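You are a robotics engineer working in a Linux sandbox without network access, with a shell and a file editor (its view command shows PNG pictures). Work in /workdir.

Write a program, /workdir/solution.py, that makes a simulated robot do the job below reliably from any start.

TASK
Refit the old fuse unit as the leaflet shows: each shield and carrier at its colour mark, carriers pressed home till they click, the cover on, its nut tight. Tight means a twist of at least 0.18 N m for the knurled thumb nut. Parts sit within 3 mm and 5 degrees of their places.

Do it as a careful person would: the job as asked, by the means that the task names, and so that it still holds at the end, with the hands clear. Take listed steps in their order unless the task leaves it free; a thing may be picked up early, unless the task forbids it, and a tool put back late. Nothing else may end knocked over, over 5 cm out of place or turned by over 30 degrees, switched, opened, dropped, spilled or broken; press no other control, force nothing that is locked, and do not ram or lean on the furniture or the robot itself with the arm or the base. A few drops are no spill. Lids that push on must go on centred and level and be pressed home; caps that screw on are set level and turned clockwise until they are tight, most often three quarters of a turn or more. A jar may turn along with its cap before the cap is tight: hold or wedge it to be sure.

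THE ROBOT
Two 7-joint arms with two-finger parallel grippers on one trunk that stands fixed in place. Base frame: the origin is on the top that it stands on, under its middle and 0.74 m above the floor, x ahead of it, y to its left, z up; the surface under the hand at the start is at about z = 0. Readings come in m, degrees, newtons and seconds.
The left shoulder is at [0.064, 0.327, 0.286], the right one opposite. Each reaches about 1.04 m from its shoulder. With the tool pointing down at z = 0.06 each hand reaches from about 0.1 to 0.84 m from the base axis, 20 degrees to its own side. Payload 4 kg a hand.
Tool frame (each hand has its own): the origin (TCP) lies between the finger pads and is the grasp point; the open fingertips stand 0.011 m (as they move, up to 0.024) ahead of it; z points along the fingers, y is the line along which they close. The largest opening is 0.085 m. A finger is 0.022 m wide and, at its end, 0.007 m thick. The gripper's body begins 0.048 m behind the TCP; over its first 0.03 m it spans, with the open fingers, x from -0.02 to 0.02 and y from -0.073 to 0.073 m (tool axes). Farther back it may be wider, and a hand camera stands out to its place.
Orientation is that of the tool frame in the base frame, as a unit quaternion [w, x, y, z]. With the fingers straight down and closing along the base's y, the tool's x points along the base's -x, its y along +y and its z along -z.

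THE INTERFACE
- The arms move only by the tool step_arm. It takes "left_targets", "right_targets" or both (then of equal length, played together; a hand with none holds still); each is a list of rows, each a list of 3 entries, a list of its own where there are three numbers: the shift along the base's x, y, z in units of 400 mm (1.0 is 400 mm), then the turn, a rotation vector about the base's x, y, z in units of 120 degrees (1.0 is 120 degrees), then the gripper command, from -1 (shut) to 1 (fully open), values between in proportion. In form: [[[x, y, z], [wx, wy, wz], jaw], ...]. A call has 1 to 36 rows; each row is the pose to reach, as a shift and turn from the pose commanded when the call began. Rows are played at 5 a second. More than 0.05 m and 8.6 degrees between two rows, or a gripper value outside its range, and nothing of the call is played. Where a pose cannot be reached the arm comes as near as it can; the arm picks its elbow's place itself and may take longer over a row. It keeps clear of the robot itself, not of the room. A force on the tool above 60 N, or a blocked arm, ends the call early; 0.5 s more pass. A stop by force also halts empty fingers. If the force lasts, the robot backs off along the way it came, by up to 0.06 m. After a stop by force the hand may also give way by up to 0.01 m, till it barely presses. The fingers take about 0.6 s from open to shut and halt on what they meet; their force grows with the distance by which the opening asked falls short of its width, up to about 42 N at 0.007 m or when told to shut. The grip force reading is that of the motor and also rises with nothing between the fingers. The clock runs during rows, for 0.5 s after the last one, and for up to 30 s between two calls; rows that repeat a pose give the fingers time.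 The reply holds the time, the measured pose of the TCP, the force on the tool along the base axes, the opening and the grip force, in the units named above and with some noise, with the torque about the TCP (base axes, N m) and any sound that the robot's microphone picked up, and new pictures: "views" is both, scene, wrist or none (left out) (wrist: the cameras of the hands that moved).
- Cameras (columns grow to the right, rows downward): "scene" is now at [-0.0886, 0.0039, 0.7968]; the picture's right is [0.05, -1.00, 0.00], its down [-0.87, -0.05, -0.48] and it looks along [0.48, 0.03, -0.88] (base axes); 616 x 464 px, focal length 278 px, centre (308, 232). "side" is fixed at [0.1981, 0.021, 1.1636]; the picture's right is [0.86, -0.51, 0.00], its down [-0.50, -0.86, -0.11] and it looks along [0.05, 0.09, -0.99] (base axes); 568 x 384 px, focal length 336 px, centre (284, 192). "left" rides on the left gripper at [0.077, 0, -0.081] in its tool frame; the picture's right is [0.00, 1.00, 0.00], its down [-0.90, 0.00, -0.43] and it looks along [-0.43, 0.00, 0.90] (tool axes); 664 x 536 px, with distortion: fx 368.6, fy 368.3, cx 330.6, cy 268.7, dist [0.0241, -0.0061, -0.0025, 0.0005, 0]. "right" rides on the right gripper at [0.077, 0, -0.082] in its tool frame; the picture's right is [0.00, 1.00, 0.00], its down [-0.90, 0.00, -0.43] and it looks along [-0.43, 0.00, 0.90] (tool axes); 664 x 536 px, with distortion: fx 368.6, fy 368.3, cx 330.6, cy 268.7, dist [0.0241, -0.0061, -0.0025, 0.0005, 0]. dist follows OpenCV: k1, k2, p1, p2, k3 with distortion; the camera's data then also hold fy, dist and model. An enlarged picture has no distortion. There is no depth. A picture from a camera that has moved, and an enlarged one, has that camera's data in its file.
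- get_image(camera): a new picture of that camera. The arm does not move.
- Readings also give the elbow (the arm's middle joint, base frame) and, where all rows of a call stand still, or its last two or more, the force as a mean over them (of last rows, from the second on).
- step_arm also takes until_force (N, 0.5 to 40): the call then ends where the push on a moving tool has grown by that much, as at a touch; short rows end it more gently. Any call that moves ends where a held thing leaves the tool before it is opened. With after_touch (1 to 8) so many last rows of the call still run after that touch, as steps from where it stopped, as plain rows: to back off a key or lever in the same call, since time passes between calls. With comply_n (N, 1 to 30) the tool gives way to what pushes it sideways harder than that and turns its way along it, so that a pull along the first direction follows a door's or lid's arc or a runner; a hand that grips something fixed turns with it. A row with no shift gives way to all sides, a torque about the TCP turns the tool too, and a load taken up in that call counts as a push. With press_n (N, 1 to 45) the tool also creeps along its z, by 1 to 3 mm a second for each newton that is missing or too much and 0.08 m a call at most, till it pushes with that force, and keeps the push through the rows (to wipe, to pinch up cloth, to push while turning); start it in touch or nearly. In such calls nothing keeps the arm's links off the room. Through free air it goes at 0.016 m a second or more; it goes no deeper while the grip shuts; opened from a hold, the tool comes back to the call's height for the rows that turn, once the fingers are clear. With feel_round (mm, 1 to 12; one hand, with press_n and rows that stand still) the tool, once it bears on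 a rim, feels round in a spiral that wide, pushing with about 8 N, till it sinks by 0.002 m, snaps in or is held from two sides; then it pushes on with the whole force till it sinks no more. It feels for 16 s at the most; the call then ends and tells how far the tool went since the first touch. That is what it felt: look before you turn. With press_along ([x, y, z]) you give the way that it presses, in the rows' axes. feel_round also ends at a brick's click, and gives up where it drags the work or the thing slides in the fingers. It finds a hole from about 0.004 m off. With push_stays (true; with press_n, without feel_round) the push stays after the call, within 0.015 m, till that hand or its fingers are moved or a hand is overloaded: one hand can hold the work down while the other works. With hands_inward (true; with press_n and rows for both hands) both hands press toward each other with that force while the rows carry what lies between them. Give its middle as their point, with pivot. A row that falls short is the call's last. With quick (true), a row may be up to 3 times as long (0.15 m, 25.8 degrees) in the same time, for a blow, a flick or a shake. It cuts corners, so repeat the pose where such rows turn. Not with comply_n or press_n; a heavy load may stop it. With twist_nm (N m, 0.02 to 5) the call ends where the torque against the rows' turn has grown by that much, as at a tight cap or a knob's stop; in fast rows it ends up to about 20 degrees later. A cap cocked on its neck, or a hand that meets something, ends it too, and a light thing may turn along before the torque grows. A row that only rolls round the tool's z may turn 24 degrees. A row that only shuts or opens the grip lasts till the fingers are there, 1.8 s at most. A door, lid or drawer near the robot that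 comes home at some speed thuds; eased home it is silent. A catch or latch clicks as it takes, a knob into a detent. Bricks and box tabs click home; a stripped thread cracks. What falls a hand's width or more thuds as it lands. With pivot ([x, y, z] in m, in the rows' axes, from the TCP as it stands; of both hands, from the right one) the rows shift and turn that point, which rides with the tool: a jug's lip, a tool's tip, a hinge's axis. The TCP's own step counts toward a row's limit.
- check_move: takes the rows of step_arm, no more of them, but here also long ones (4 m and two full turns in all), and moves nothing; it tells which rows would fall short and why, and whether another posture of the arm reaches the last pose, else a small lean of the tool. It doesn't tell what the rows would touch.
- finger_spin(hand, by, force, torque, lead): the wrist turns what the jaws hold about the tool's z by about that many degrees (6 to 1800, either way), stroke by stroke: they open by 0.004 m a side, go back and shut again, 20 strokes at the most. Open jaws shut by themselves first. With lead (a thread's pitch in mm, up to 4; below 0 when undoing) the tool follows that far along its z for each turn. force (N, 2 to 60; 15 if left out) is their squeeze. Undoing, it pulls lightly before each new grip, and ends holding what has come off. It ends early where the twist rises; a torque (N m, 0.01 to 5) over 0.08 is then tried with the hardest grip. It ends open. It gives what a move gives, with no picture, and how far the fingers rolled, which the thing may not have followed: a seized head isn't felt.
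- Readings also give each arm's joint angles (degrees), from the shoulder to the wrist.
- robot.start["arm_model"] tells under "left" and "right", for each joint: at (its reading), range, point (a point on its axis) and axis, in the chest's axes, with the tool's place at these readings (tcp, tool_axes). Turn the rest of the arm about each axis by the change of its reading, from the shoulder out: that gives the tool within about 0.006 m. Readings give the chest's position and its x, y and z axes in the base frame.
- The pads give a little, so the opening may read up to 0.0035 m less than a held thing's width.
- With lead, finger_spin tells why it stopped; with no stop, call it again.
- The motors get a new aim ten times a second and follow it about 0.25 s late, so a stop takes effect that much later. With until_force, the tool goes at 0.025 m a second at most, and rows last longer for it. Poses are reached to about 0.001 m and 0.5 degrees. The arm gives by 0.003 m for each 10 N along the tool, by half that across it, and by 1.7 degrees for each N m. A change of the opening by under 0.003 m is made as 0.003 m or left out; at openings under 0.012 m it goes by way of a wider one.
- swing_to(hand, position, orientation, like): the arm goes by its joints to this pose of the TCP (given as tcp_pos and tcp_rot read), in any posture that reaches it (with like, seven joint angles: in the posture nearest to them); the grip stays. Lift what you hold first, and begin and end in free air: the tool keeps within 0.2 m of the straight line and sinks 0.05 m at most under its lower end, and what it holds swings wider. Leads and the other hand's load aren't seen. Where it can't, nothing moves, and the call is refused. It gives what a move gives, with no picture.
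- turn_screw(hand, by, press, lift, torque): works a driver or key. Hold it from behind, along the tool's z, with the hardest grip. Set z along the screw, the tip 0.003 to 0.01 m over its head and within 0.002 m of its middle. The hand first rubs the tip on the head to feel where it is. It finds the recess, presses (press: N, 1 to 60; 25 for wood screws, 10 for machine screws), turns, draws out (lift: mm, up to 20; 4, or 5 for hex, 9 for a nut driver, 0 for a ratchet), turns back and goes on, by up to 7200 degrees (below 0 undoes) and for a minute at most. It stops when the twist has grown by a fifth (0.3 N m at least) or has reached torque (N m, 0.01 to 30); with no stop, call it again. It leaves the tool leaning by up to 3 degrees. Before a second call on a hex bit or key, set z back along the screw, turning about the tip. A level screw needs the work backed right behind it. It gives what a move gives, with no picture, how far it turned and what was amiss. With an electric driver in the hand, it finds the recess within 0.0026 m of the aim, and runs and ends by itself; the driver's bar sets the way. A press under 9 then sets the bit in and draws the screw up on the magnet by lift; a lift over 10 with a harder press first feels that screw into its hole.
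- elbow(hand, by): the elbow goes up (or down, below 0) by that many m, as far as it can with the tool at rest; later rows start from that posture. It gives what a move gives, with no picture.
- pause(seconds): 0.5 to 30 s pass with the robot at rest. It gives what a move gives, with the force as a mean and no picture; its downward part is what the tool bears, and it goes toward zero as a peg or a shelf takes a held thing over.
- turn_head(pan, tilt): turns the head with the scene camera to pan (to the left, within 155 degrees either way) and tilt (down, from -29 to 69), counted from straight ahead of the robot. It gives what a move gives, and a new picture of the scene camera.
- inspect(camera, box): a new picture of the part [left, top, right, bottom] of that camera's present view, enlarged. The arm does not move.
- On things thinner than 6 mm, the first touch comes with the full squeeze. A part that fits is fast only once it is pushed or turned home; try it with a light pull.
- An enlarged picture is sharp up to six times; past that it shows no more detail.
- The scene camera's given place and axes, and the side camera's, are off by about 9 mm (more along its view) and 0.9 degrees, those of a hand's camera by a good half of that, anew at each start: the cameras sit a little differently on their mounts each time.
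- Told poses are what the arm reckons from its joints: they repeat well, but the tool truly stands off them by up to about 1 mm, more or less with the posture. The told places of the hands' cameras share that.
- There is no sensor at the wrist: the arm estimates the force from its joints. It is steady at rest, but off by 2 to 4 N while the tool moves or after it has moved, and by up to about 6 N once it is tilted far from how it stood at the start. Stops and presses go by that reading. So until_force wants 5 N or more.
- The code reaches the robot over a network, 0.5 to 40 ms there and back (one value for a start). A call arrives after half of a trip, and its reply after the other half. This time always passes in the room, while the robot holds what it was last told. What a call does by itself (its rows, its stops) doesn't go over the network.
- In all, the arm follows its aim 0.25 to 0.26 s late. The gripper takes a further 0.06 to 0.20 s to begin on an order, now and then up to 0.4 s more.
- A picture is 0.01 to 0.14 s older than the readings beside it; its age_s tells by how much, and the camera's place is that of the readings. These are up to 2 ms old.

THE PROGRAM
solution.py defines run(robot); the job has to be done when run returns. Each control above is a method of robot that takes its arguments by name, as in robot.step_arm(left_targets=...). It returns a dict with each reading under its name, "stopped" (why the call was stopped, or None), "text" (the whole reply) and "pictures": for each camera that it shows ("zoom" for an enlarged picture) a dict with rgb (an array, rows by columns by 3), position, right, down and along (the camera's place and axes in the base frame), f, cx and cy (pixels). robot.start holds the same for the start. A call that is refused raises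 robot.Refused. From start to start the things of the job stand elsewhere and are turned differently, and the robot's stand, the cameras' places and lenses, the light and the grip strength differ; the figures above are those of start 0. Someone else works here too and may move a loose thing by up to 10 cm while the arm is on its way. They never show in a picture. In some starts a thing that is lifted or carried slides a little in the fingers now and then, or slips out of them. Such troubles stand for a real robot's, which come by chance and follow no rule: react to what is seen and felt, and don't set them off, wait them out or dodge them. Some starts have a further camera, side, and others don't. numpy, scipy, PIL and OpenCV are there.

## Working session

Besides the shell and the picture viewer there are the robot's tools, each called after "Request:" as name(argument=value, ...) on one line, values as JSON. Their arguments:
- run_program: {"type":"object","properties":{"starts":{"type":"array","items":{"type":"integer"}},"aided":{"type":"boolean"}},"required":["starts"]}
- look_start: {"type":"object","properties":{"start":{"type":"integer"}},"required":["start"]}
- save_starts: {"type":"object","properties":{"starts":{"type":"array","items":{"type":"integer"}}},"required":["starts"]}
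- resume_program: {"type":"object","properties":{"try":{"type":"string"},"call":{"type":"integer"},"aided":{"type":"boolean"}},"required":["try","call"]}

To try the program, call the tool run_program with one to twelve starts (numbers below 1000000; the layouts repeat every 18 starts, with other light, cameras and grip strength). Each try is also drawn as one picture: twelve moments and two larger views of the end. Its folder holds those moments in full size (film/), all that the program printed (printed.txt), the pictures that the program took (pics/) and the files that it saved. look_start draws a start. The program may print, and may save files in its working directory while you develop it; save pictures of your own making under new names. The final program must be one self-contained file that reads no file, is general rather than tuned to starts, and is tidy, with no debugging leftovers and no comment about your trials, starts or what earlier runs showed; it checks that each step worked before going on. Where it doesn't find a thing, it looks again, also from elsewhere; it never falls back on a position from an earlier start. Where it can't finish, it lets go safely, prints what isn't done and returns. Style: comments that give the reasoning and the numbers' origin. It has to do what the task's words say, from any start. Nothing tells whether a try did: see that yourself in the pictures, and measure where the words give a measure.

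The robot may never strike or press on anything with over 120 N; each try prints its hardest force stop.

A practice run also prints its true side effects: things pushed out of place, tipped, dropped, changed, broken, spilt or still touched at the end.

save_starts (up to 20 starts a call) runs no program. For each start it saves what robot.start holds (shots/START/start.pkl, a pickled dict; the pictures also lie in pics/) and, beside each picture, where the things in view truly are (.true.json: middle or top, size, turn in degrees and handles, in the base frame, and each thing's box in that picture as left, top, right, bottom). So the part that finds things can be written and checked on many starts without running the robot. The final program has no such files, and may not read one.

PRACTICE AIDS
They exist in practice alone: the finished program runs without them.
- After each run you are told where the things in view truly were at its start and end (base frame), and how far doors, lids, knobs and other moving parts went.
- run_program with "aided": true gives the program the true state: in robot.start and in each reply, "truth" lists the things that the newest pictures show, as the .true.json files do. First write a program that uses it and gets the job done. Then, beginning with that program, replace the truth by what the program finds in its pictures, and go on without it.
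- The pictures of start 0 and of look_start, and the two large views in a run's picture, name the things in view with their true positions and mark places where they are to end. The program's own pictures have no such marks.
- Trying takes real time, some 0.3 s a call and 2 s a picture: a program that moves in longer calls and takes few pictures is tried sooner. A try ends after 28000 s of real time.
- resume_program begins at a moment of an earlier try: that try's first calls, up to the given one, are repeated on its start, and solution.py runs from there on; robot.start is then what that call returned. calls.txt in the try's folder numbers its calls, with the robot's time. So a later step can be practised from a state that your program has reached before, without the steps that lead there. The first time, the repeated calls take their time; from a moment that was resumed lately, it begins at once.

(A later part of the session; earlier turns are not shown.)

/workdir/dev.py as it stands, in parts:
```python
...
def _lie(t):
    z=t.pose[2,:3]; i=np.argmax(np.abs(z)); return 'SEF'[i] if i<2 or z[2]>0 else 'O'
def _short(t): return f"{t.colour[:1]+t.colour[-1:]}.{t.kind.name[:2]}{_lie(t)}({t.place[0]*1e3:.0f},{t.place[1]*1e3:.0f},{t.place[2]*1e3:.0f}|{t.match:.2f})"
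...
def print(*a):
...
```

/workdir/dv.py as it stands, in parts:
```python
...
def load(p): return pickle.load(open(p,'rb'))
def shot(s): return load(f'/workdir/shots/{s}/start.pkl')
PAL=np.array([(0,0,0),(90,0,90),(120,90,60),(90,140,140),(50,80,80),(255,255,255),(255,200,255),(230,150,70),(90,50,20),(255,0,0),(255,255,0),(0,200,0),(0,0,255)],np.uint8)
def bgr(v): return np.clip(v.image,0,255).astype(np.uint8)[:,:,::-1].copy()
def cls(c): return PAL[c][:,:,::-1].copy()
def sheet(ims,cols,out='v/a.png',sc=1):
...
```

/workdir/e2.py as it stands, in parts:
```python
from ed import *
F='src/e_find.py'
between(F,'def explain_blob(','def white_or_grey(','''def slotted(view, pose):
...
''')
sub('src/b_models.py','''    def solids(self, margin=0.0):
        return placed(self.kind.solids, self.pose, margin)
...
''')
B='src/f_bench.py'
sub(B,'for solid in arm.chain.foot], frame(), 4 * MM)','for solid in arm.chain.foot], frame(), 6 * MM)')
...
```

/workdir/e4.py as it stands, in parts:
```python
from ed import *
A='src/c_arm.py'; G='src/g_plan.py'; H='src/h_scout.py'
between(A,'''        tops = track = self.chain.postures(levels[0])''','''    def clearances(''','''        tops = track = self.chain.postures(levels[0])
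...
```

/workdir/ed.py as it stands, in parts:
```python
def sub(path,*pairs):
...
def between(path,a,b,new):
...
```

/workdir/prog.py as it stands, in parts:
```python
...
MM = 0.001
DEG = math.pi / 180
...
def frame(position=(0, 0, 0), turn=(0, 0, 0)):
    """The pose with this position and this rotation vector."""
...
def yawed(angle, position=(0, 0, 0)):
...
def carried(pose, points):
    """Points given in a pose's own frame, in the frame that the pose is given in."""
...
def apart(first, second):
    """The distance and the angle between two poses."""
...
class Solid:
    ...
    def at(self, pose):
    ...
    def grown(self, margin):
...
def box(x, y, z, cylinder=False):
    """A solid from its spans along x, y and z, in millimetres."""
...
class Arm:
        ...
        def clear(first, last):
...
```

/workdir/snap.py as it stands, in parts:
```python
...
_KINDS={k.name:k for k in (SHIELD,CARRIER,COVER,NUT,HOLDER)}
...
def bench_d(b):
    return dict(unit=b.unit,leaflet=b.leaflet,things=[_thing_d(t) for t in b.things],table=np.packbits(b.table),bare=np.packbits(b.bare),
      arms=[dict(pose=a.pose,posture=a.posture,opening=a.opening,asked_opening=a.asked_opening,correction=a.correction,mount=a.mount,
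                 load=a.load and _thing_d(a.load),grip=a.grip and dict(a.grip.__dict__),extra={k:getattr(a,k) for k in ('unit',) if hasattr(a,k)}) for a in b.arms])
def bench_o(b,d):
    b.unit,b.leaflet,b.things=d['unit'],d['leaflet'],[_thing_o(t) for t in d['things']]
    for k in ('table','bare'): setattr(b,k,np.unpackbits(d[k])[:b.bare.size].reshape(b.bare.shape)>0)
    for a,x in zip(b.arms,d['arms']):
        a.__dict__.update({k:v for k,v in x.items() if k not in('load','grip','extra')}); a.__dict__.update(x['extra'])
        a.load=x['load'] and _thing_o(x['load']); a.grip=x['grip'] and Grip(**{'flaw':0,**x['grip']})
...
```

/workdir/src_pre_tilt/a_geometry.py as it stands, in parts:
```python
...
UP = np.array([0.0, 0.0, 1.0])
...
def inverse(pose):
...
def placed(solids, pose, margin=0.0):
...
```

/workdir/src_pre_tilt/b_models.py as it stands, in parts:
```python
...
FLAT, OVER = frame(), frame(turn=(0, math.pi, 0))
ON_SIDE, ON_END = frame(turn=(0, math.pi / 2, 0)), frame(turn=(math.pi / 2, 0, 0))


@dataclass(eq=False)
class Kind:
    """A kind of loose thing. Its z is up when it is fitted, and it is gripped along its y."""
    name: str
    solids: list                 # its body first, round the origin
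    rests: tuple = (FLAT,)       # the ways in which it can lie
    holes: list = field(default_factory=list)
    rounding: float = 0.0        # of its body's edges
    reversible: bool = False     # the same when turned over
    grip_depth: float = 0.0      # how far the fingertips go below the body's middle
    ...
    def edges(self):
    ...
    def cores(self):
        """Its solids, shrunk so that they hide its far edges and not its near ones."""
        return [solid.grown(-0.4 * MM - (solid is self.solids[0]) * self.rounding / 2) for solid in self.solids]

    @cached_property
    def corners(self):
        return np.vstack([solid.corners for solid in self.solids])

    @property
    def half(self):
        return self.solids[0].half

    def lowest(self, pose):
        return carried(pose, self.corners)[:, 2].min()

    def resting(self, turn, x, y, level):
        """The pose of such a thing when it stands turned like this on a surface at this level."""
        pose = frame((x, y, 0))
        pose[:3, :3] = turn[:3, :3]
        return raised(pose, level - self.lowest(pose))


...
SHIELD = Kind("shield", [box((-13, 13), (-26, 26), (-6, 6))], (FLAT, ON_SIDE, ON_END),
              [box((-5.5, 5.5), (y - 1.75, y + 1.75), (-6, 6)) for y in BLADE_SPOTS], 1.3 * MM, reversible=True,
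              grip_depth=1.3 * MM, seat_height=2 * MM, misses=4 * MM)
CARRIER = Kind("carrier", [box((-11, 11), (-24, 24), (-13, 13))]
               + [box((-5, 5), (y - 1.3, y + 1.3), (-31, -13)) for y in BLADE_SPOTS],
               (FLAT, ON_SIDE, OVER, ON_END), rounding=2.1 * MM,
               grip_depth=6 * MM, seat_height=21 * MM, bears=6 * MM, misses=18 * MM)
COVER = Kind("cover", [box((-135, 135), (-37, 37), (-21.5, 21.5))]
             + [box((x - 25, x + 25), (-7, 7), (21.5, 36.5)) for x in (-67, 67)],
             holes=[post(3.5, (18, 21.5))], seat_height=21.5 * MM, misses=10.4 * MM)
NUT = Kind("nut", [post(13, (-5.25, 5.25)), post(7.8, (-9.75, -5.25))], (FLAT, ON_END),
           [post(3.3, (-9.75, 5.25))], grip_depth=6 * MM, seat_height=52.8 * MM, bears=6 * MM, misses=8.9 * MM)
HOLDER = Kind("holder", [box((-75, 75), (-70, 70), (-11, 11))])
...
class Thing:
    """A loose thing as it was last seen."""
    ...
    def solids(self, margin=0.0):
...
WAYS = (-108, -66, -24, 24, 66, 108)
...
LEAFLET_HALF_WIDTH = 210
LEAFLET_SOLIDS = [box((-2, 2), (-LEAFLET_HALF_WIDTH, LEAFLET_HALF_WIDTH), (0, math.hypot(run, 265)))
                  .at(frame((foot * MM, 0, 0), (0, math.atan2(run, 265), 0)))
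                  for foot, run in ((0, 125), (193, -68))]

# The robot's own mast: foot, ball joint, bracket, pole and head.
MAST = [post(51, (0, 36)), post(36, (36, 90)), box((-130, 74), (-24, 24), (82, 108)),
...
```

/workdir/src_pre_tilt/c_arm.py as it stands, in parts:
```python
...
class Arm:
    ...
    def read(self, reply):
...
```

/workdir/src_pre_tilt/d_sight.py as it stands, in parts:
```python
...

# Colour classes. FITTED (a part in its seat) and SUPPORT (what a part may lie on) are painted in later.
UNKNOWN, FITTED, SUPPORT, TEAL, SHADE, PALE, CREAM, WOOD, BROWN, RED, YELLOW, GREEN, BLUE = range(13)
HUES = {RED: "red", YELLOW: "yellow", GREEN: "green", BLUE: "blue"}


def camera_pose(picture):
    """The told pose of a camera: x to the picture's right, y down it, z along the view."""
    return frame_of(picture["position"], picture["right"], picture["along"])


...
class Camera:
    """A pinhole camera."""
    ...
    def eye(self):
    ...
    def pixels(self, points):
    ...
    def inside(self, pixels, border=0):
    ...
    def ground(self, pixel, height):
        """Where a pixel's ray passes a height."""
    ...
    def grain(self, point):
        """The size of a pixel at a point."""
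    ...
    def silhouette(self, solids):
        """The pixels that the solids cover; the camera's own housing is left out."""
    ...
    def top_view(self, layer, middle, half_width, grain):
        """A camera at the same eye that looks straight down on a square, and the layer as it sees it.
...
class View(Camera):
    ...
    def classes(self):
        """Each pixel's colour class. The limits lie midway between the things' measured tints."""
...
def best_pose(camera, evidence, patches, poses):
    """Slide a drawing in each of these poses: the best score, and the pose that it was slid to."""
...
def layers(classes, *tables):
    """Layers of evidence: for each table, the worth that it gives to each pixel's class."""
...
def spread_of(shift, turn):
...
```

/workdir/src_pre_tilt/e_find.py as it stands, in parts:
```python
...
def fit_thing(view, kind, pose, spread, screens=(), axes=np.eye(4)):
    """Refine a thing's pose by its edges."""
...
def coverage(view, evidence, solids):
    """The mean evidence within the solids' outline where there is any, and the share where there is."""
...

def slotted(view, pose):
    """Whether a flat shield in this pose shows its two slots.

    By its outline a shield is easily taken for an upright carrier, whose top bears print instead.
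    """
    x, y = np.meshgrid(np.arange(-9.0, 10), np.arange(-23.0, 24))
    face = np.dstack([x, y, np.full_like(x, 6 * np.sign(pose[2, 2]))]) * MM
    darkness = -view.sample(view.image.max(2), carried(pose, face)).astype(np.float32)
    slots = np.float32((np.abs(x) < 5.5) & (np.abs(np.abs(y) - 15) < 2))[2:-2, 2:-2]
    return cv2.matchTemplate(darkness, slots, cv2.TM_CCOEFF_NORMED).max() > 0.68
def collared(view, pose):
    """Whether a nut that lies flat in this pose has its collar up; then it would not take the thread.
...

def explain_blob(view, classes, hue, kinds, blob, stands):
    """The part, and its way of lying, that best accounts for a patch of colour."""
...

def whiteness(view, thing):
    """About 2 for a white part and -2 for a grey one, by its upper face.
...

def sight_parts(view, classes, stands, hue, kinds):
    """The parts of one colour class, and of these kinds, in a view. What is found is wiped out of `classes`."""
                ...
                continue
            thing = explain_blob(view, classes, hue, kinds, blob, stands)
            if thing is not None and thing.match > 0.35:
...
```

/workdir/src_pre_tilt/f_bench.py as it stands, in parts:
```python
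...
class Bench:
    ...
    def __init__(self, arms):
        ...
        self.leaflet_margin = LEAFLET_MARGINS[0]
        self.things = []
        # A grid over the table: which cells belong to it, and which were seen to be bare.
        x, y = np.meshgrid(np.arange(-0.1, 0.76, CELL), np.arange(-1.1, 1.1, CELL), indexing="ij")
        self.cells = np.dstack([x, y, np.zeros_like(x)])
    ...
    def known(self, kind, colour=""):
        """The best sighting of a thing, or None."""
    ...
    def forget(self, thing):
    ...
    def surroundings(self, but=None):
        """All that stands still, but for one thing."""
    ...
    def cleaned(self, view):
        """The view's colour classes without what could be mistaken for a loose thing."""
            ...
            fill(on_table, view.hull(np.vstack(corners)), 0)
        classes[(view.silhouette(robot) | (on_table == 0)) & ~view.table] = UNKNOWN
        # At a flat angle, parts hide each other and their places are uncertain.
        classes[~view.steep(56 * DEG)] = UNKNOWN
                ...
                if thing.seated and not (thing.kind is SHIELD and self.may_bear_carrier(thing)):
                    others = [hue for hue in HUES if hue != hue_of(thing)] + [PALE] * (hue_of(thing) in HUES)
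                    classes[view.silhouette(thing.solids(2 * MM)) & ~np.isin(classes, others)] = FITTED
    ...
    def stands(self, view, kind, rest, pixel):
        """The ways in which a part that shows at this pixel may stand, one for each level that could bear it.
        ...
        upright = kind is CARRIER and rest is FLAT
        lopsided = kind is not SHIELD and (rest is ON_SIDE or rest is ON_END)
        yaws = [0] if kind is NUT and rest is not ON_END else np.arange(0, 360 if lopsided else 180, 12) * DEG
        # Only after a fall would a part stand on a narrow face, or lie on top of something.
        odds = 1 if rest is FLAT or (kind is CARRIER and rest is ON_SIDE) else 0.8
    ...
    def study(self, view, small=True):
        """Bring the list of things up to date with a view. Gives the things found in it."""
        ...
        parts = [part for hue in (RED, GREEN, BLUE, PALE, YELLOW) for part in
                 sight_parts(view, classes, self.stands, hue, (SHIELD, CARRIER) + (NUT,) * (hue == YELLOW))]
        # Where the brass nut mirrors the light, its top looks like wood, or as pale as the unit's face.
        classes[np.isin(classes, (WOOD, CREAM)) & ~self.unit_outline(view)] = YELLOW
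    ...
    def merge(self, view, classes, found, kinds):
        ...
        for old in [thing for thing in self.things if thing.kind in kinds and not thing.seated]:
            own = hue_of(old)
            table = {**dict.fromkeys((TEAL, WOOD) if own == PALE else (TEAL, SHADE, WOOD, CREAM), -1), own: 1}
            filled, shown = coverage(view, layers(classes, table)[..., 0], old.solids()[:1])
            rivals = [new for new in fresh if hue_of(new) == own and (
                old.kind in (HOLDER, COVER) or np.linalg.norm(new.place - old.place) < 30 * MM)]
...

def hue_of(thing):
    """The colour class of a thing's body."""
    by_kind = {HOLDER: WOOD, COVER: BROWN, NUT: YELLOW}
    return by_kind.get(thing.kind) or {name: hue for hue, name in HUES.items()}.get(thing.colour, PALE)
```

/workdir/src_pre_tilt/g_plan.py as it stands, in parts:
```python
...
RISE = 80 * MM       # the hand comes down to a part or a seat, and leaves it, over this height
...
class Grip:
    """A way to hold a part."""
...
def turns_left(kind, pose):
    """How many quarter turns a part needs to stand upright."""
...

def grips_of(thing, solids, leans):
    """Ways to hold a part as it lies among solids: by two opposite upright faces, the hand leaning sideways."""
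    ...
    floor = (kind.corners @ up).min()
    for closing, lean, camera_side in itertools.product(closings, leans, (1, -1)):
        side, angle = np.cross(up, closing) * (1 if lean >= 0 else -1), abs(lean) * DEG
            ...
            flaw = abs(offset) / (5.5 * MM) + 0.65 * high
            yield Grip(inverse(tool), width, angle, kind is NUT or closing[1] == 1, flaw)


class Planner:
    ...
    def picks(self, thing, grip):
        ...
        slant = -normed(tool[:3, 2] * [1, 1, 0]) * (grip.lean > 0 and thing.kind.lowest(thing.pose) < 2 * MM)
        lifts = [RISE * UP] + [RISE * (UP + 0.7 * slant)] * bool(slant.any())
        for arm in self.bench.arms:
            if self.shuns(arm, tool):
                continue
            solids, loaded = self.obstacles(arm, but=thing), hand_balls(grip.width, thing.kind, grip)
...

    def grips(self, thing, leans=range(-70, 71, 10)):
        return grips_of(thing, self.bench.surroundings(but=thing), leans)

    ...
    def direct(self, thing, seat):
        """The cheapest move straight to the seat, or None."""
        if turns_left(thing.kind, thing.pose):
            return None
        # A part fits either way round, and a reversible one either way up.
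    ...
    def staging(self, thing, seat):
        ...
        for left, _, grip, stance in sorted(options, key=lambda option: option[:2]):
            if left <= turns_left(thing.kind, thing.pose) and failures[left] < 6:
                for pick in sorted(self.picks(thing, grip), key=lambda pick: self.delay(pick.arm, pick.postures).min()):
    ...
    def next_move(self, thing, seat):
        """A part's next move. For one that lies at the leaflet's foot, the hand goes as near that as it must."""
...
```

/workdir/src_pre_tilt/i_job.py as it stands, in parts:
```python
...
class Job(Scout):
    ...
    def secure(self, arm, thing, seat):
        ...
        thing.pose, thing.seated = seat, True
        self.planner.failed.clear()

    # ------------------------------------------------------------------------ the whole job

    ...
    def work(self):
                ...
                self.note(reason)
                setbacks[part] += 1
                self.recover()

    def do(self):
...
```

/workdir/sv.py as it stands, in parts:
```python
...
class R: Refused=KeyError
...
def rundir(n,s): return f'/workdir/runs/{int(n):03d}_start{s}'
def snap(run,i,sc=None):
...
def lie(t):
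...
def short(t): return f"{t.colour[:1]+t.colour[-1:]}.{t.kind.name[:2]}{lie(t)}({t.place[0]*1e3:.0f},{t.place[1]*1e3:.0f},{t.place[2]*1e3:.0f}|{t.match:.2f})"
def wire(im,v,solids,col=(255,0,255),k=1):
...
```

```bash
cd /workdir && export OMP_NUM_THREADS=1 OPENBLAS_NUM_THREADS=1 && python3 - <<'E'
from ed import *
sub('src/b_models.py','''ON_SIDE, ON_END = frame(turn=(0, math.pi / 2, 0)), frame(turn=(math.pi / 2, 0, 0))
''','''ON_SIDE, ON_END = frame(turn=(0, math.pi / 2, 0)), frame(turn=(math.pi / 2, 0, 0))


def leans(pose):
    """Whether a thing in this pose rests on none of its faces."""
    return np.abs(pose[2, :3]).max() < math.cos(8 * DEG)


# The ways in which a fallen part can lean, about 23 degrees apart. A part is the same end for end.
LEANING = list(filter(leans, (frame(turn=(0, step * math.pi / 8, 0)) @ yawed(roll * math.pi / rolls)
                              for step, rolls in enumerate((4, 6, 8, 8, 8, 6, 4), 1) for roll in range(rolls))))
''')
sub('src/d_sight.py','''# Colour classes. FITTED (a part in its seat) and SUPPORT (what a part may lie on) are painted in later.
UNKNOWN, FITTED, SUPPORT, TEAL, SHADE, PALE, CREAM, WOOD, BROWN, RED, YELLOW, GREEN, BLUE = range(13)
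''','''# Colour classes. FITTED (a part in its seat), SUPPORT (what a part may lie on) and PAPER (the leaflet's
# foot) are painted in later.
UNKNOWN, FITTED, SUPPORT, PAPER, TEAL, SHADE, PALE, CREAM, WOOD, BROWN, RED, YELLOW, GREEN, BLUE = range(14)
''')
between('src/e_find.py','def explain_blob(','def whiteness(','''class Riddle:
    """A patch of colour in a view, and the search for the part, and its way of lying, that accounts for it."""

    def __init__(self, view, classes, hue, blob):
        self.view, self.hue, self.blob = view, hue, blob
        body = {TEAL: -1, SUPPORT: -1, WOOD: -1, CREAM: -1, SHADE: -1, PAPER: -1, hue: 1}
        if hue == PALE:
            body.update({CREAM: 1, SHADE: 0.2, PAPER: 0})
        # The blades are thin, yet they alone tell a lying carrier from an upright one, so brass weighs much.
        blade = {TEAL: -0.5, PAPER: -0.5, YELLOW: 1 if hue == YELLOW else 3, WOOD: 2, BROWN: 1}
        centre = view.ground(blob.middle, 20 * MM)
        self.grain = view.grain(centre)
        self.camera, seen = view.top_view(classes, centre, blob.extent * self.grain / 2 + 45 * MM, 1.5 * MM)
        self.from_above, self.evidence = layers(seen, body, blade), layers(classes, body)[..., 0]

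    def slide(self, kind, poses):
        # A ring round the body counts against more of the same colour. The drawing gains half
        # a pixel all round, so the body is drawn that much smaller.
        patches = [(kind.solids[0].grown(3 * MM), (-0.5, 0)), *((solid, (0, 1)) for solid in kind.solids[1:]),
                   (kind.solids[0].grown(-0.6 * MM), (1, 0))]
        return best_pose(self.camera, self.from_above, patches, poses)

    def guesses(self, lies, stands, count):
        """Those of these kinds and rests whose outlines fit best: for each a score, the kind and a pose."""
        found = []
        for kind, rest in lies:
            for place, yaws, odds in stands(self.view, kind, rest, self.blob.middle):
                score, pose = self.slide(kind, [yawed(yaw, place) @ rest for yaw in yaws])
                found.append((score * odds, kind, pose))
        return sorted((guess for guess in found if guess[0] > 0), key=lambda guess: -guess[0])[:count]

    def tilted(self, score, kind, pose):
        """A guess, tipped in ever smaller steps until its outline fits best."""
        odds, level = score / self.slide(kind, [pose])[0], kind.lowest(pose)
        for step in (12, 9, 7, 5, 4, 3):
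            turns = [frame(turn=step * DEG * way) @ pose for way in (np.zeros(3), *np.eye(3), *-np.eye(3))]
            score, pose = self.slide(kind, [kind.resting(turn, *pose[:2, 3], level) for turn in turns])
        return score * odds, kind, pose

    def weigh(self, guesses, best_score):
        """Refine guesses by their edges. Gives those that hold, as things, each with its worth."""
        view = self.view
        for score, kind, pose in guesses:
            spread = spread_of((3, 3, 3), (6, 6, 6)) if leans(pose) else spread_of((3, 3, 0.3), (0.3, 0.3, 8))
            pose, share = fit_thing(view, kind, pose, spread)
            if kind is NUT and pose[2, 2] > 0.99 and collared(view, pose):
                pose, share = fit_thing(view, NUT, NUT.resting(OVER, *pose[:2, 3], NUT.lowest(pose)), spread)
            filled, shown = coverage(view, self.evidence, [kind.solids[0].at(pose)])
            face_up = kind is SHIELD and abs(pose[2, 2]) > 0.7
            if filled > 0.5 and shown > 0.5 and (not face_up or slotted(view, pose)):
                whole = min(shown / 0.9, 1) * min(1.15 - 1.5 * self.blob.cut_off, 1)
                match = share * filled * whole * score / best_score
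                yield match + 0.3 * face_up, Thing(kind, HUES.get(self.hue, ""), pose, match, self.grain)

    def solve(self, kinds, fallen, stands):
        """The likeliest part of these kinds, or None. Of the kinds that have fallen, it may also lean."""
        guesses = self.guesses([(kind, rest) for kind in kinds for rest in kind.rests], stands, 4)
        lies = [(kind, rest) for kind in kinds if kind in fallen for rest in LEANING if rest[2, 2] > -0.1 or not kind.reversible]
        guesses += [self.tilted(*guess) for guess in self.guesses(lies, stands, 8)]
        found = list(self.weigh(guesses, max((score for score, _, _ in guesses), default=0)))
        self.found = found
        return max(found, key=lambda entry: entry[0])[1] if found else None


''')
sub('src/e_find.py','def sight_parts(view, classes, stands, hue, kinds):','def sight_parts(view, classes, stands, hue, kinds, fallen=()):',
'thing = explain_blob(view, classes, hue, kinds, blob, stands)','thing = Riddle(view, classes, hue, blob).solve(kinds, fallen, stands)')
sub('src/f_bench.py','''        self.things = []
''','''        self.things = []
        self.astray = set()    # the kinds and hues of parts that may have fallen, and may lie anyhow
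''',
'''        classes[(view.silhouette(robot) | (on_table == 0)) & ~view.table] = UNKNOWN
''','''        classes[(on_table == 0) & ~view.table] = UNKNOWN
        if self.leaflet is not None and self.astray:
            # A part may lean on the leaflet's foot, where little is printed in colour.
            foot = view.silhouette([LEAFLET_FOOT.at(self.leaflet)]) & (on_table == 0) & ~view.table
            classes[foot] = np.where(np.isin(view.classes[foot], list(HUES)), view.classes[foot], PAPER)
        classes[view.silhouette(robot) & ~view.table] = UNKNOWN
''',
'''        lopsided = kind is not SHIELD and (rest is ON_SIDE or rest is ON_END)
        yaws = [0] if kind is NUT and rest is not ON_END else np.arange(0, 360 if lopsided else 180, 12) * DEG
''','''        lopsided = leans(rest) or (kind is not SHIELD and (rest is ON_SIDE or rest is ON_END))
        yaws = [0] if kind is NUT and not lopsided else np.arange(0, 360 if lopsided else 180, 12) * DEG
''',
'''                 sight_parts(view, classes, self.stands, hue, (SHIELD, CARRIER) + (NUT,) * (hue == YELLOW))]
''','''                 sight_parts(view, classes, self.stands, hue, (SHIELD, CARRIER) + (NUT,) * (hue == YELLOW),
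                             [kind for kind, each in self.astray if each == hue])]
''')
sub('src/b_models.py','''                  for foot, run in ((0, 125), (193, -68))]
''','''                  for foot, run in ((0, 125), (193, -68))]
LEAFLET_FOOT = box((-10, 40), (-LEAFLET_HALF_WIDTH - 10, LEAFLET_HALF_WIDTH + 10), (0, 55))
''')
sub('dv.py','(120,90,60),(90,140,140)','(120,90,60),(160,160,160),(90,140,140)')
E
python3 build.py; cat > t42.py <<'E'
# leaning fits: t42.py run:start:snap:hue:kind ... -> v/a.png
from sv import *
import prog
H=dict(r=RED,g=GREEN,b=BLUE,p=PALE,y=YELLOW); K=dict(s=SHIELD,c=CARRIER,n=NUT)
ims=[]; R=[]
old=Riddle.solve
def solve(s,kinds,fallen,stands):
    t=old(s,kinds,fallen,stands)
    if fallen: R.append((s,t))
    return t
Riddle.solve=solve
def tilt(p): return round(math.degrees(math.acos(min(1,np.abs(p[2,:3]).max()))))
for a in sys.argv[1:]:
    r,s,ii,h,k=a.split(':')
    for i in ii.split(','):
        sc,v,d=snap(rundir(r,s),i); sc.bench.astray={(K[k],H[h])}; R.clear(); c=time.process_time(); sc.bench.study(v); c=time.process_time()-c
        for rid,t in R:
            if t is not None and not leans(t.pose) and t.match>.88: continue
            F=sorted(rid.found,key=lambda e:-e[0]); p=v.ground(rid.blob.middle,.02)
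            T=min((x for x in d['truth'] if 'fuse' in x['name']),key=lambda x:np.linalg.norm(np.array(x['centre'])-p))
            reg=[e for e in F if not leans(e[1].pose)][:1]
            f=lambda e:f"{e[1].kind.name[:2]}{lie(e[1])}{tilt(e[1].pose)}/{e[1].match:.2f}"
            err='' if t is None else ((carried(t.pose,(0,0,-.009*(t.kind is CARRIER)))-T['centre'])*1e3).round()
            print(len(ims),r,i,f'g{rid.grain*1e3:.2f} cut{rid.blob.cut_off:.2f}',' '.join(map(f,F[:3])),'|',*map(f,reg),'| err',err,'tilt',t and round(math.degrees(math.acos(t.pose[2,2]))),T['name'][5:],T['tilt'],f'{c:.1f}s')
            z=rid.grain/(.09/230); c0=rid.blob.middle; M=np.array([[z,0,115-z*c0[0]],[0,z,115-z*c0[1]]])
            im=cv2.warpAffine(bgr(v),M,(230,230),flags=cv2.INTER_CUBIC)
            if t: cam=Camera(v.pose,np.vstack([M,[0,0,1]])@v.lens,(230,230)); wire(im,cam,t.solids())
            cv2.putText(im,str(len(ims)),(3,14),0,.5,(0,0,0),2); ims.append(im)
sheet(ims,7)
E
python3 - <<'E'
from sv import *
# which views show the given true places well
for r,s,P in ((39,32,[(.475,.145),(.376,-.022),(.47,.05)]),(36,32,[(.46,.22)]),(35,31,[(.39,-.03)]),(38,31,[(.37,.06),(.38,-.15)])):
    run=rundir(r,s); V=[(int(os.path.basename(f)[1:4]),load(f)['view']) for f in sorted(glob.glob(run+'/s*_study.pkl'))]
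    for p in P:
        out=[]
        for i,v in V:
            c=Camera(v['pose'],v['lens'],(664,536)); q=np.array([*p,.02]); px=c.pixels(q)
            if c.inside(px,60) and (px[1]<300 or c.eye[2]>.7): out.append(f"{i}{'H' if c.eye[2]>.7 else ''}/{c.grain(q)*1e3:.1f}")
        print(r,p,' '.join(out[:45]))
E
```

```text
39 (0.475, 0.145) 18/0.7 49/0.8 55H/1.1 64/0.9 73H/1.1 82H/1.1 100H/1.1 109H/1.1 129/0.9 147/0.9 151H/1.1 160H/1.1 182/0.6 199H/1.1 232/0.5 252H/1.1 261H/1.1 281H/1.1 291H/1.1 300H/1.1 318H/1.1 327H/1.1 346H/1.1 360H/1.1 369H/1.1 389H/1.1 398H/1.1 418H/1.1 427H/1.1 447H/1.1 457H/1.1 466H/1.1 484H/1.1 493H/1.1 511H/1.1 521H/1.1 530H/1.1 548H/1.1 557H/1.1 575H/1.1 581/0.5 585H/1.1 594H/1.1
39 (0.376, -0.022) 9/0.7 18/0.9 21/0.5 24/0.9 55H/1.1 57H/1.1 64/0.9 73H/1.1 75H/1.1 82H/1.1 84H/1.1 88/0.8 100H/1.1 102H/1.1 109H/1.1 111H/1.1 115/0.8 151H/1.1 153H/1.1 160H/1.1 162H/1.1 166/0.8 195/0.9 199H/1.1 201H/1.1 205/0.8 252H/1.1 254H/1.1 261H/1.1 263H/1.1 267/0.8 281H/1.1 283H/1.1 291H/1.1 293H/1.1 300H/1.1 302H/1.1 306/0.8 318H/1.1 320H/1.1 327H/1.1 329H/1.1 333/0.8 346H/1.1 348H/1.1
39 (0.47, 0.05) 15/0.5 18/0.8 24/0.8 55H/1.1 64/0.8 73H/1.1 82H/1.1 88/0.9 100H/1.1 109H/1.1 115/0.9 129/0.7 147/0.8 151H/1.1 160H/1.1 166/0.9 179/0.4 182/0.6 195/0.9 199H/1.1 205/0.9 232/0.5 252H/1.1 261H/1.1 267/0.9 281H/1.1 287/0.4 291H/1.1 300H/1.1 306/0.9 318H/1.1 327H/1.1 333/0.9 346H/1.1 360H/1.1 369H/1.1 375/0.9 389H/1.1 398H/1.1 404/0.9 418H/1.1 427H/1.1 433/0.9 447H/1.1 453/0.4
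36 (0.46, 0.22) 19/0.9 31/0.8 37H/1.1 51/0.8 53/1.1 57H/1.1 70/0.8 74H/1.1 82/1.0 86H/1.1 99/0.8 103H/1.1 112H/1.1 125/0.8 156/0.8 178H/1.1 187H/1.1 201/0.8 205/0.6 254H/1.1 264H/1.1 278H/1.1 292H/1.1 302H/1.1 312H/1.1 318/0.9 323H/1.1 333H/1.1 339/0.9 344H/1.1 354H/1.1 360/0.9 365H/1.1 375H/1.1 381/0.9 386H/1.1
35 (0.39, -0.03) 12/0.9 16/1.0 26/0.8 29/0.6 45/0.9 51H/1.1 61/0.8 84H/1.1 94H/1.1 104H/1.1 114H/1.1 124H/1.1 134H/1.1 144H/1.1 154H/1.1 164H/1.1 174H/1.1 184H/1.1 194H/1.1 204H/1.1 214H/1.1 224H/1.1 234H/1.1 244H/1.1 254H/1.1 264H/1.1 274H/1.1 284H/1.1
38 (0.37, 0.06) 6/0.9 25/0.7 28/0.5 29/0.9 31H/1.1 33H/1.1 44/0.7 46H/1.1 48H/1.1 60/0.8 113/0.5 114/0.8 124H/1.1 126H/1.1
38 (0.38, -0.15) 12/0.8 15/0.6 28/0.6 29/0.9 33H/1.1 48H/1.1 54/0.8 66/0.9 69/0.5 82/0.5 83/0.8 126H/1.1
```

```bash
cd /workdir && export OMP_NUM_THREADS=1 OPENBLAS_NUM_THREADS=1 && python3 t42.py 39:32:129,151,179,182,232:r:c 39:32:21,88,102,115,166:y:c 39:32:147,151,179,287:b:c 36:32:31,37,205:r:c 38:31:25,28,31,113:r:s 38:31:54,69,82:y:s 2>&1 | cut -c1-170
```

```text
0 39 129 g1.00 cut0.21 caF0/0.24 caF0/0.19 caF34/0.17 | caF0/0.24 | err [ 3. -8. 10.] tilt 0 shield 0 13.6s
1 39 129 g0.85 cut0.38 caO0/0.38 caF41/0.33 caF43/0.32 | caO0/0.38 | err [-0.  0. -0.] tilt 180 carrier 180 13.6s
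2 39 129 g0.87 cut0.30  | | err  tilt None carrier 180 13.6s
3 39 129 g1.00 cut0.21 caF0/0.24 caF0/0.19 caF34/0.17 | caF0/0.24 | err [ 3. -8. 10.] tilt 0 shield 0 13.6s
4 39 151 g1.05 cut0.00 shF0/0.84 shF0/0.66 caF24/0.54 | shF0/0.84 | err [-1.  1.  0.] tilt 0 shield 0 7.4s
5 39 151 g1.14 cut0.15 caO0/0.54 caF10/0.52 caF0/0.51 | caO0/0.54 | err [-0.  2. -0.] tilt 180 carrier 180 7.4s
6 39 179 g0.54 cut0.39 caO1/0.41 caO0/0.37 caO7/0.21 | caO1/0.41 | err [ 0. -0.  0.] tilt 179 carrier 180 4.9s
7 39 179 g0.52 cut0.41  | | err  tilt None carrier 180 4.9s
8 39 182 g0.60 cut0.41 caO0/0.35 caF36/0.31 caO5/0.25 | caO0/0.35 | err [-0. -0. -0.] tilt 180 carrier 180 4.7s
9 39 182 g0.61 cut0.38  | | err  tilt None carrier 180 4.7s
10 39 232 g0.53 cut0.34 caO2/0.49 caO0/0.45 caE42/0.24 | caO2/0.49 | err [ 0. -0.  0.] tilt 178 carrier 180 3.0s
11 39 88 g0.83 cut0.12 caE42/0.87 caE42/0.86 caE42/0.68 | caS0/0.44 | err [-1. -0.  0.] tilt 91 carrier 90 8.0s
12 39 102 g1.09 cut0.00 caE42/0.88 caE42/0.87 caE45/0.62 | caS0/0.34 | err [ 1.  1. -1.] tilt 88 carrier 90 5.6s
13 39 115 g0.83 cut0.12 caE42/0.83 caE42/0.81 caE42/0.80 | caS0/0.37 | err [-1. -0.  0.] tilt 91 carrier 90 7.7s
14 39 166 g0.83 cut0.12 caE42/0.82 caE42/0.82 caE42/0.80 | caS0/0.38 | err [-1. -0.  0.] tilt 91 carrier 90 7.6s
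15 39 147 g0.77 cut0.33 caS0/0.43 caS19/0.37 caF33/0.35 | caS0/0.43 | err [ 1. -0. -3.] tilt 90 carrier 97 4.3s
16 39 151 g1.14 cut0.27 caF0/0.41 caS0/0.40 caS21/0.36 | caF0/0.41 | err [-3.  1.  8.] tilt 0 carrier 97 3.7s
17 39 179 g0.44 cut0.32 caS10/0.37 caS0/0.33 caS7/0.32 | caS0/0.33 | err [ 2. -1. -3.] tilt 100 carrier 97 3.1s
18 36 31 g0.68 cut0.39  | | err  tilt None carrier 90 4.0s
19 36 37 g1.09 cut0.01 caS0/0.75 caS3/0.62 caS2/0.62 | caS0/0.75 | err [ 0.  1. -0.] tilt 90 carrier 90 2.8s
20 38 25 g0.74 cut0.01 shF29/0.87 shF30/0.85 shF29/0.85 | shF0/0.72 | err [ 1.  0. -2.] tilt 29 shield 151 2.2s
21 38 28 g0.52 cut0.04 shF29/0.83 shF29/0.82 shF28/0.81 | shF0/0.72 | err [-0.  1. -2.] tilt 29 shield 151 2.6s
22 38 31 g1.05 cut0.00 shF29/0.85 shF29/0.85 shF29/0.84 | caF0/0.34 | err [ 1. -0. -0.] tilt 29 shield 151 2.2s
23 38 113 g0.50 cut0.25 shF30/0.64 shF30/0.63 shF21/0.63 | shF0/0.46 | err [ 1. -0.  0.] tilt 30 shield 151 1.7s
24 38 54 g0.85 cut0.18 shF35/0.79 shF36/0.75 shF0/0.57 | shF0/0.57 | err [ 1. -1. -0.] tilt 35 shield 144 1.8s
25 38 69 g0.50 cut0.30 shF32/0.64 shF33/0.63 shF33/0.62 | caO0/0.19 | err [1. 1. 1.] tilt 32 shield 148 3.7s
26 38 69 g0.55 cut0.29  | | err  tilt None shield 148 3.7s
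27 38 82 g0.49 cut0.26 shF32/0.70 shF31/0.70 shF31/0.68 | caF0/0.24 | err [0. 0. 1.] tilt 32 shield 148 1.6s
```

View /workdir/v/a.png

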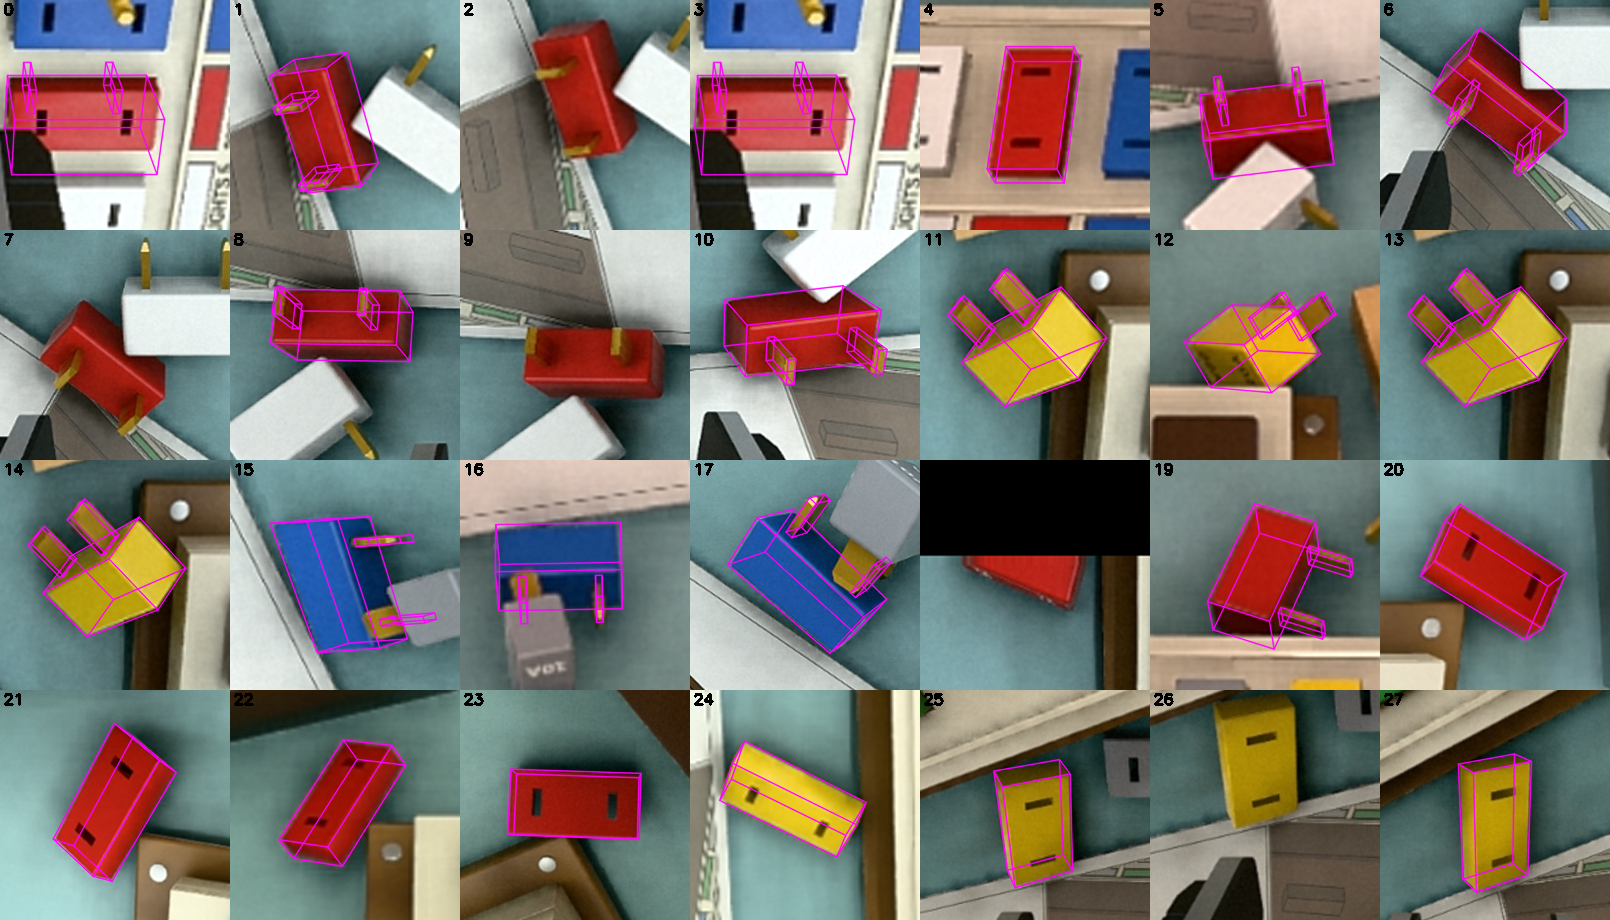

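```bash
cd /workdir && export OMP_NUM_THREADS=1 OPENBLAS_NUM_THREADS=1 && cat > t43.py <<'E'
from sv import *
ims=[]
for a in sys.argv[1:]:
    r,s,i=a.split(':'); sc,v,d=snap(rundir(r,s),i); sc.bench.astray={(CARRIER,RED)}; im=bgr(v); wire(im,v,placed(LEAFLET_SOLIDS[:1],sc.bench.leaflet)); ims+=[im,cls(sc.bench.cleaned(v))]
sheet(ims,4,sc=.55)
E
python3 t43.py 39:32:179 39:32:151
```

```text
(no output)
```

View /workdir/v/a.png

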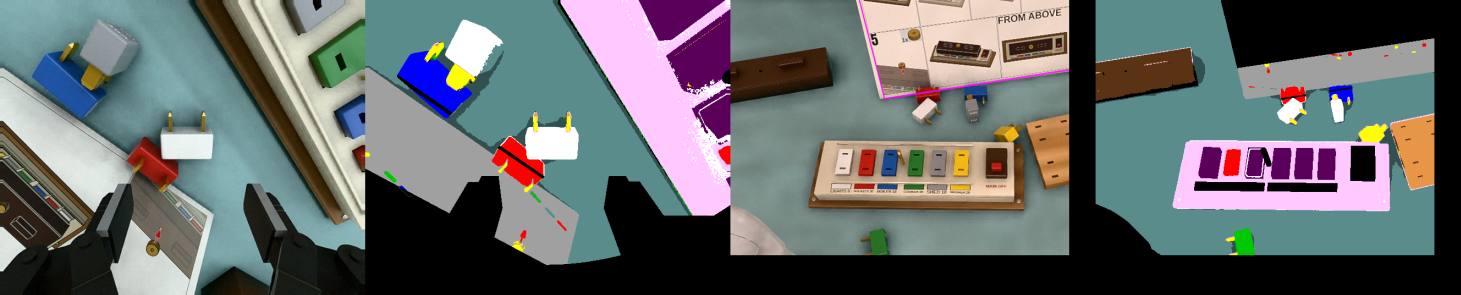

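```bash
cd /workdir && export OMP_NUM_THREADS=1 OPENBLAS_NUM_THREADS=1 && python3 - <<'E'
from ed import *
sub('src/b_models.py','LEAFLET_FOOT = box((-10, 40), (-LEAFLET_HALF_WIDTH - 10, LEAFLET_HALF_WIDTH + 10), (0, 55))',
 'LEAFLET_FOOT = box((-30, 40), (-LEAFLET_HALF_WIDTH - 30, LEAFLET_HALF_WIDTH + 30), (0, 55))    # where parts may lean')
between('src/e_find.py','    def weigh(self','def whiteness(','''    def weighed(self, score, kind, pose):
        """A guess refined by its edges, as a thing whose match is still in the score's units; or None."""
        view, leaning = self.view, leans(pose)
        spread = spread_of((3, 3, 3), (6, 6, 6)) if leaning else spread_of((3, 3, 0.3), (0.3, 0.3, 8))
        pose, share = fit_thing(view, kind, pose, spread)
        if kind is NUT and pose[2, 2] > 0.99 and collared(view, pose):
            pose, share = fit_thing(view, NUT, NUT.resting(OVER, *pose[:2, 3], NUT.lowest(pose)), spread)
        filled, shown = coverage(view, self.evidence, [kind.solids[0].at(pose)])
        if min(filled, shown) <= 0.5 or leans(pose) != leaning or (face_up(kind, pose) and not slotted(view, pose)):
            return None
        whole = min(shown / 0.9, 1) * min(1.15 - 1.5 * self.blob.cut_off, 1)
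        return Thing(kind, HUES.get(self.hue, ""), pose, score * share * filled * whole, self.grain)

    def solve(self, kinds, fallen, stands):
        """The likeliest part of these kinds, or None. Unless it plainly lies level, a fallen one may also lean."""
        guesses = self.guesses([(kind, rest) for kind in kinds for rest in kind.rests], stands, 4)
        things = [self.weighed(*guess) for guess in guesses]
        if not any(thing.match > 0.88 * guesses[0][0] for thing in filter(None, things)):
            lies = [(kind, rest) for kind in kinds if kind in fallen for rest in LEANING
                    if rest[2, 2] > -0.1 or not kind.reversible]
            tipped = [self.tipped(*guess) for guess in self.guesses(lies, stands, 8)]
            things += [self.weighed(score, kind, pose) for score, kind, pose in tipped if leans(pose)]
            guesses += tipped
        things = [replace(thing, match=thing.match / max(guess[0] for guess in guesses))
                  for thing in filter(None, things)]
        # Slots that show are the surest sign.
        return max(things, key=lambda thing: thing.match + 0.3 * face_up(thing.kind, thing.pose), default=None)


''')
sub('src/e_find.py','    def tilted(self','    def tipped(self',
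'''def slotted(view, pose):
    """Whether a flat shield in this pose shows its two slots.
''','''def face_up(kind, pose):
    return kind is SHIELD and abs(pose[2, 2]) > 0.7


def slotted(view, pose):
    """Whether a shield that lies face up in this pose shows its two slots.
''')
sub('src/f_bench.py','''        self.astray = set()    # the kinds and hues of parts that may have fallen, and may lie anyhow
''','''        self.astray = set()    # the kinds and colours of parts that may have fallen, and may lie anyhow
''','[kind for kind, each in self.astray if each == hue])]','[kind for kind, colour in self.astray if hue_of(kind, colour) == hue])]',
'''hue != hue_of(thing)] + [PALE] * (hue_of(thing) in HUES)''','hue != thing.hue] + [PALE] * (thing.hue in HUES)',
'own = hue_of(old)','own = old.hue','hue_of(new) == own','new.hue == own')
between('src/f_bench.py','\n\ndef hue_of(',None,'')
sub('src/d_sight.py','''def camera_pose(picture):''','''def hue_of(kind, colour):
    """The colour class of a thing's body."""
    by_kind = {HOLDER: WOOD, COVER: BROWN, NUT: YELLOW}
    return by_kind.get(kind) or {name: hue for hue, name in HUES.items()}.get(colour, PALE)


def camera_pose(picture):''')
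sub('src/b_models.py','''    @property
    def trust(self):''','''    @property
    def hue(self):
        return hue_of(self.kind, self.colour)

    @property
    def trust(self):''')
sub('src/g_plan.py','''            yield Grip(inverse(tool), width, angle, kind is NUT or closing[1] == 1, flaw)
''','''            slope = math.acos(min(-thing.pose[2] @ tool[:, 2], 1)) if leans(thing.pose) else angle
            yield Grip(inverse(tool), width, slope, kind is NUT or closing[1] == 1, flaw)
''',
'''        lifts = [RISE * UP] + [RISE * (UP + 0.7 * slant)] * bool(slant.any())
''','''        lifts = [RISE * UP] + [RISE * (UP + 0.7 * slant)] * bool(slant.any())
        # The fingers slide over a leaning part along their pads.
        lifts = [lift - lift @ tool[:3, 1] * tool[:3, 1] for lift in lifts] if leans(thing.pose) else lifts
''',
'''        if turns_left(thing.kind, thing.pose):
            return None''','''        if turns_left(thing.kind, thing.pose) or leans(thing.pose):
            return None''',
'''            if left <= turns_left(thing.kind, thing.pose) and failures[left] < 6:''',
'''            if (left <= turns_left(thing.kind, thing.pose) or leans(thing.pose)) and failures[left] < 6:''')
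# the parameter of grips_of shadows the new function
sub('src/g_plan.py','def grips_of(thing, solids, leans):','def grips_of(thing, solids, slopes):','itertools.product(closings, leans, (1, -1))','itertools.product(closings, slopes, (1, -1))',
'def grips(self, thing, leans=range(-70, 71, 10)):','def grips(self, thing, slopes=range(-70, 71, 10)):','self.bench.surroundings(but=thing), leans)','self.bench.surroundings(but=thing), slopes)')
sub('src/i_job.py','''                setbacks[part] += 1
''','''                setbacks[part] += 1
                self.bench.astray.add(part)
''','''        self.planner.failed.clear()

    # ---''','''        self.bench.astray.discard((thing.kind, thing.colour))
        self.planner.failed.clear()

    # ---''')
sub('snap.py',"return dict(unit=b.unit,","return dict(astray=[(k.name,c) for k,c in getattr(b,'astray',())],unit=b.unit,",
"    for k in ('table','bare'):","    b.astray={(_KINDS[k],c) for k,c in d.get('astray',())}\n    for k in ('table','bare'):")
for f in ('sv.py','dev.py'):
    sub(f,"return 'SEF'[i] if i<2 or z[2]>0 else 'O'","return ('SEF'[i] if i<2 or z[2]>0 else 'O')+(str(round(math.degrees(math.acos(abs(z[i]))))) if leans(t.pose) else '')")
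s=open('t42.py').read()
s=s.replace("H=dict(r=RED,g=GREEN,b=BLUE,p=PALE,y=YELLOW)","H=dict(r='red',g='green',b='blue',p='white',y='yellow')")
s=s.replace("F=sorted(rid.found,key=lambda e:-e[0]); ","").replace("            reg=[e for e in F if not leans(e[1].pose)][:1]\n","")
s=s.replace("""            f=lambda e:f"{e[1].kind.name[:2]}{lie(e[1])}{tilt(e[1].pose)}/{e[1].match:.2f}"\n""","").replace("' '.join(map(f,F[:3])),'|',*map(f,reg),","t and short(t),")
s=s.replace("if t is not None and not leans(t.pose) and t.match>.88: continue","if t is None or (not leans(t.pose) and t.match>.88): continue")
open('t42.py','w').write(s)
E
grep -n "hue_of" src/*.py pe.py | cut -c1-150; python3 build.py; python3 t42.py 39:32:129,151,179,232:r:c 39:32:88,102:y:c 39:32:147,151,179:b:c 38:31:25,113:r:s 38:31:54,69:y:s 2>&1 | cut -c1-170
cat > t44.py <<'E'
# study a snap with a part astray, then plan for it: run:start:snap:colour:kind
from sv import *
for a in sys.argv[1:]:
    r,s,ii,c,k=a.split(':'); K=dict(s=SHIELD,c=CARRIER,n=NUT,v=COVER)[k]; sc=None
    for i in ii.split(','):
        if sc is None: sc,v,d=snap(rundir(r,s),i); b=sc.bench; b.astray={(K,c)}; [b.forget(t) for t in list(b.things) if (t.kind,t.colour)==(K,c)]
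        b.study(v)
    t=b.known(K,c); p=sc.planner; seat=b.unit@frame((WAYS[2]*MM,0,K.seat_height)); c0=time.process_time()
    try: m=p.next_move(t,seat); g=m.pick.grip; out=(m.pick.arm.side,m.final,'lean',round(g.lean/DEG),'w',round(g.width*1e3),'o',round(m.pick.opening*1e3),'flaw',round(float(g.flaw),2),'lift',(m.pick.lift*1e3).round(),'->',turns_left(K,m.goal))
    except Setback as e: out=e
    print(a,short(t),*np.atleast_1d(np.array(out,object)),round(time.process_time()-c0,1),'s')
E
python3 t44.py 39:32:88:yellow:c 39:32:232:red:c 39:32:179:blue:c 38:31:25:red:s 38:31:54:yellow:s
```

```text
src/b_models.py:148:        return hue_of(self.kind, self.colour)
src/d_sight.py:11:def hue_of(kind, colour):
src/f_bench.py:206:                             [kind for kind, colour in self.astray if hue_of(kind, colour) == hue])]
0 39 129 g0.86 cut0.00 rd.caO(470,146,13|0.64) | err [-0.  0. -0.] tilt 180 carrier 180 11.1s
1 39 129 g1.00 cut0.21 rd.caF(298,233,63|0.24) | err [ 3. -8. 10.] tilt 0 shield 0 11.1s
2 39 129 g1.00 cut0.21 rd.caF(298,233,63|0.24) | err [ 3. -8. 10.] tilt 0 shield 0 11.1s
3 39 151 g1.05 cut0.00 rd.shF(294,242,44|0.84) | err [-1.  1.  0.] tilt 0 shield 0 7.3s
4 39 151 g1.14 cut0.00 rd.caO(470,148,13|0.61) | err [-0.  2. -0.] tilt 180 carrier 180 7.3s
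5 39 179 g0.53 cut0.00 rd.caO(470,146,13|0.67) | err [ 0. -0. -0.] tilt 180 carrier 180 3.0s
6 39 232 g0.52 cut0.00 rd.caO(474,143,13|0.70) | err [ 1. -0. -0.] tilt 180 carrier 180 3.1s
7 39 88 g0.83 cut0.12 yw.caE42(369,-16,25|0.87) | err [-1. -0.  0.] tilt 91 carrier 90 3.8s
8 39 102 g1.09 cut0.00 yw.caE42(371,-15,25|0.88) | err [ 1.  1. -1.] tilt 88 carrier 90 3.7s
9 39 147 g0.77 cut0.00 be.caS(476,46,11|0.66) | err [ 1. -0. -3.] tilt 90 carrier 97 4.4s
10 39 151 g1.14 cut0.01 be.caS(477,48,11|0.59) | err [ 2.  2. -3.] tilt 90 carrier 97 4.0s
11 39 179 g0.44 cut0.00 be.caS(476,46,11|0.57) | err [ 1. -1. -3.] tilt 90 carrier 97 3.2s
12 38 25 g0.74 cut0.01 rd.shF29(367,60,10|0.87) | err [ 1.  0. -2.] tilt 29 shield 151 2.2s
13 38 113 g0.50 cut0.25 rd.shF30(367,60,12|0.64) | err [ 1. -0.  0.] tilt 30 shield 151 1.8s
14 38 54 g0.85 cut0.02 yw.shF35(385,-148,13|0.89) | err [ 1. -1. -0.] tilt 35 shield 144 1.9s
15 38 69 g0.51 cut0.04 yw.shF32(385,-148,13|0.89) | err [0. 1. 1.] tilt 32 shield 148 2.6s
39:32:88:yellow:c yw.caE42(369,-16,25|0.00) no way to take the yellow carrier 0.2 s
39:32:232:red:c rd.caO(474,143,13|0.70) left False lean 50 w 48 o 70 flaw 2.29 lift [-55. -12.  80.] -> 1 1.8 s
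39:32:179:blue:c be.caS(476,46,11|0.57) left False lean 20 w 26 o 40 flaw 0.65 lift [  4. -56.  80.] -> 1 36.1 s
38:31:25:red:s rd.shF29(367,60,10|0.87) left False lean 9 w 52 o 60 flaw 1.0 lift [-1.  0. 80.] -> 0 0.7 s
38:31:54:yellow:s yw.shF35(385,-148,13|0.89) left False lean 5 w 52 o 60 flaw 0.65 lift [-0.  0. 80.] -> 0 1.3 s
```

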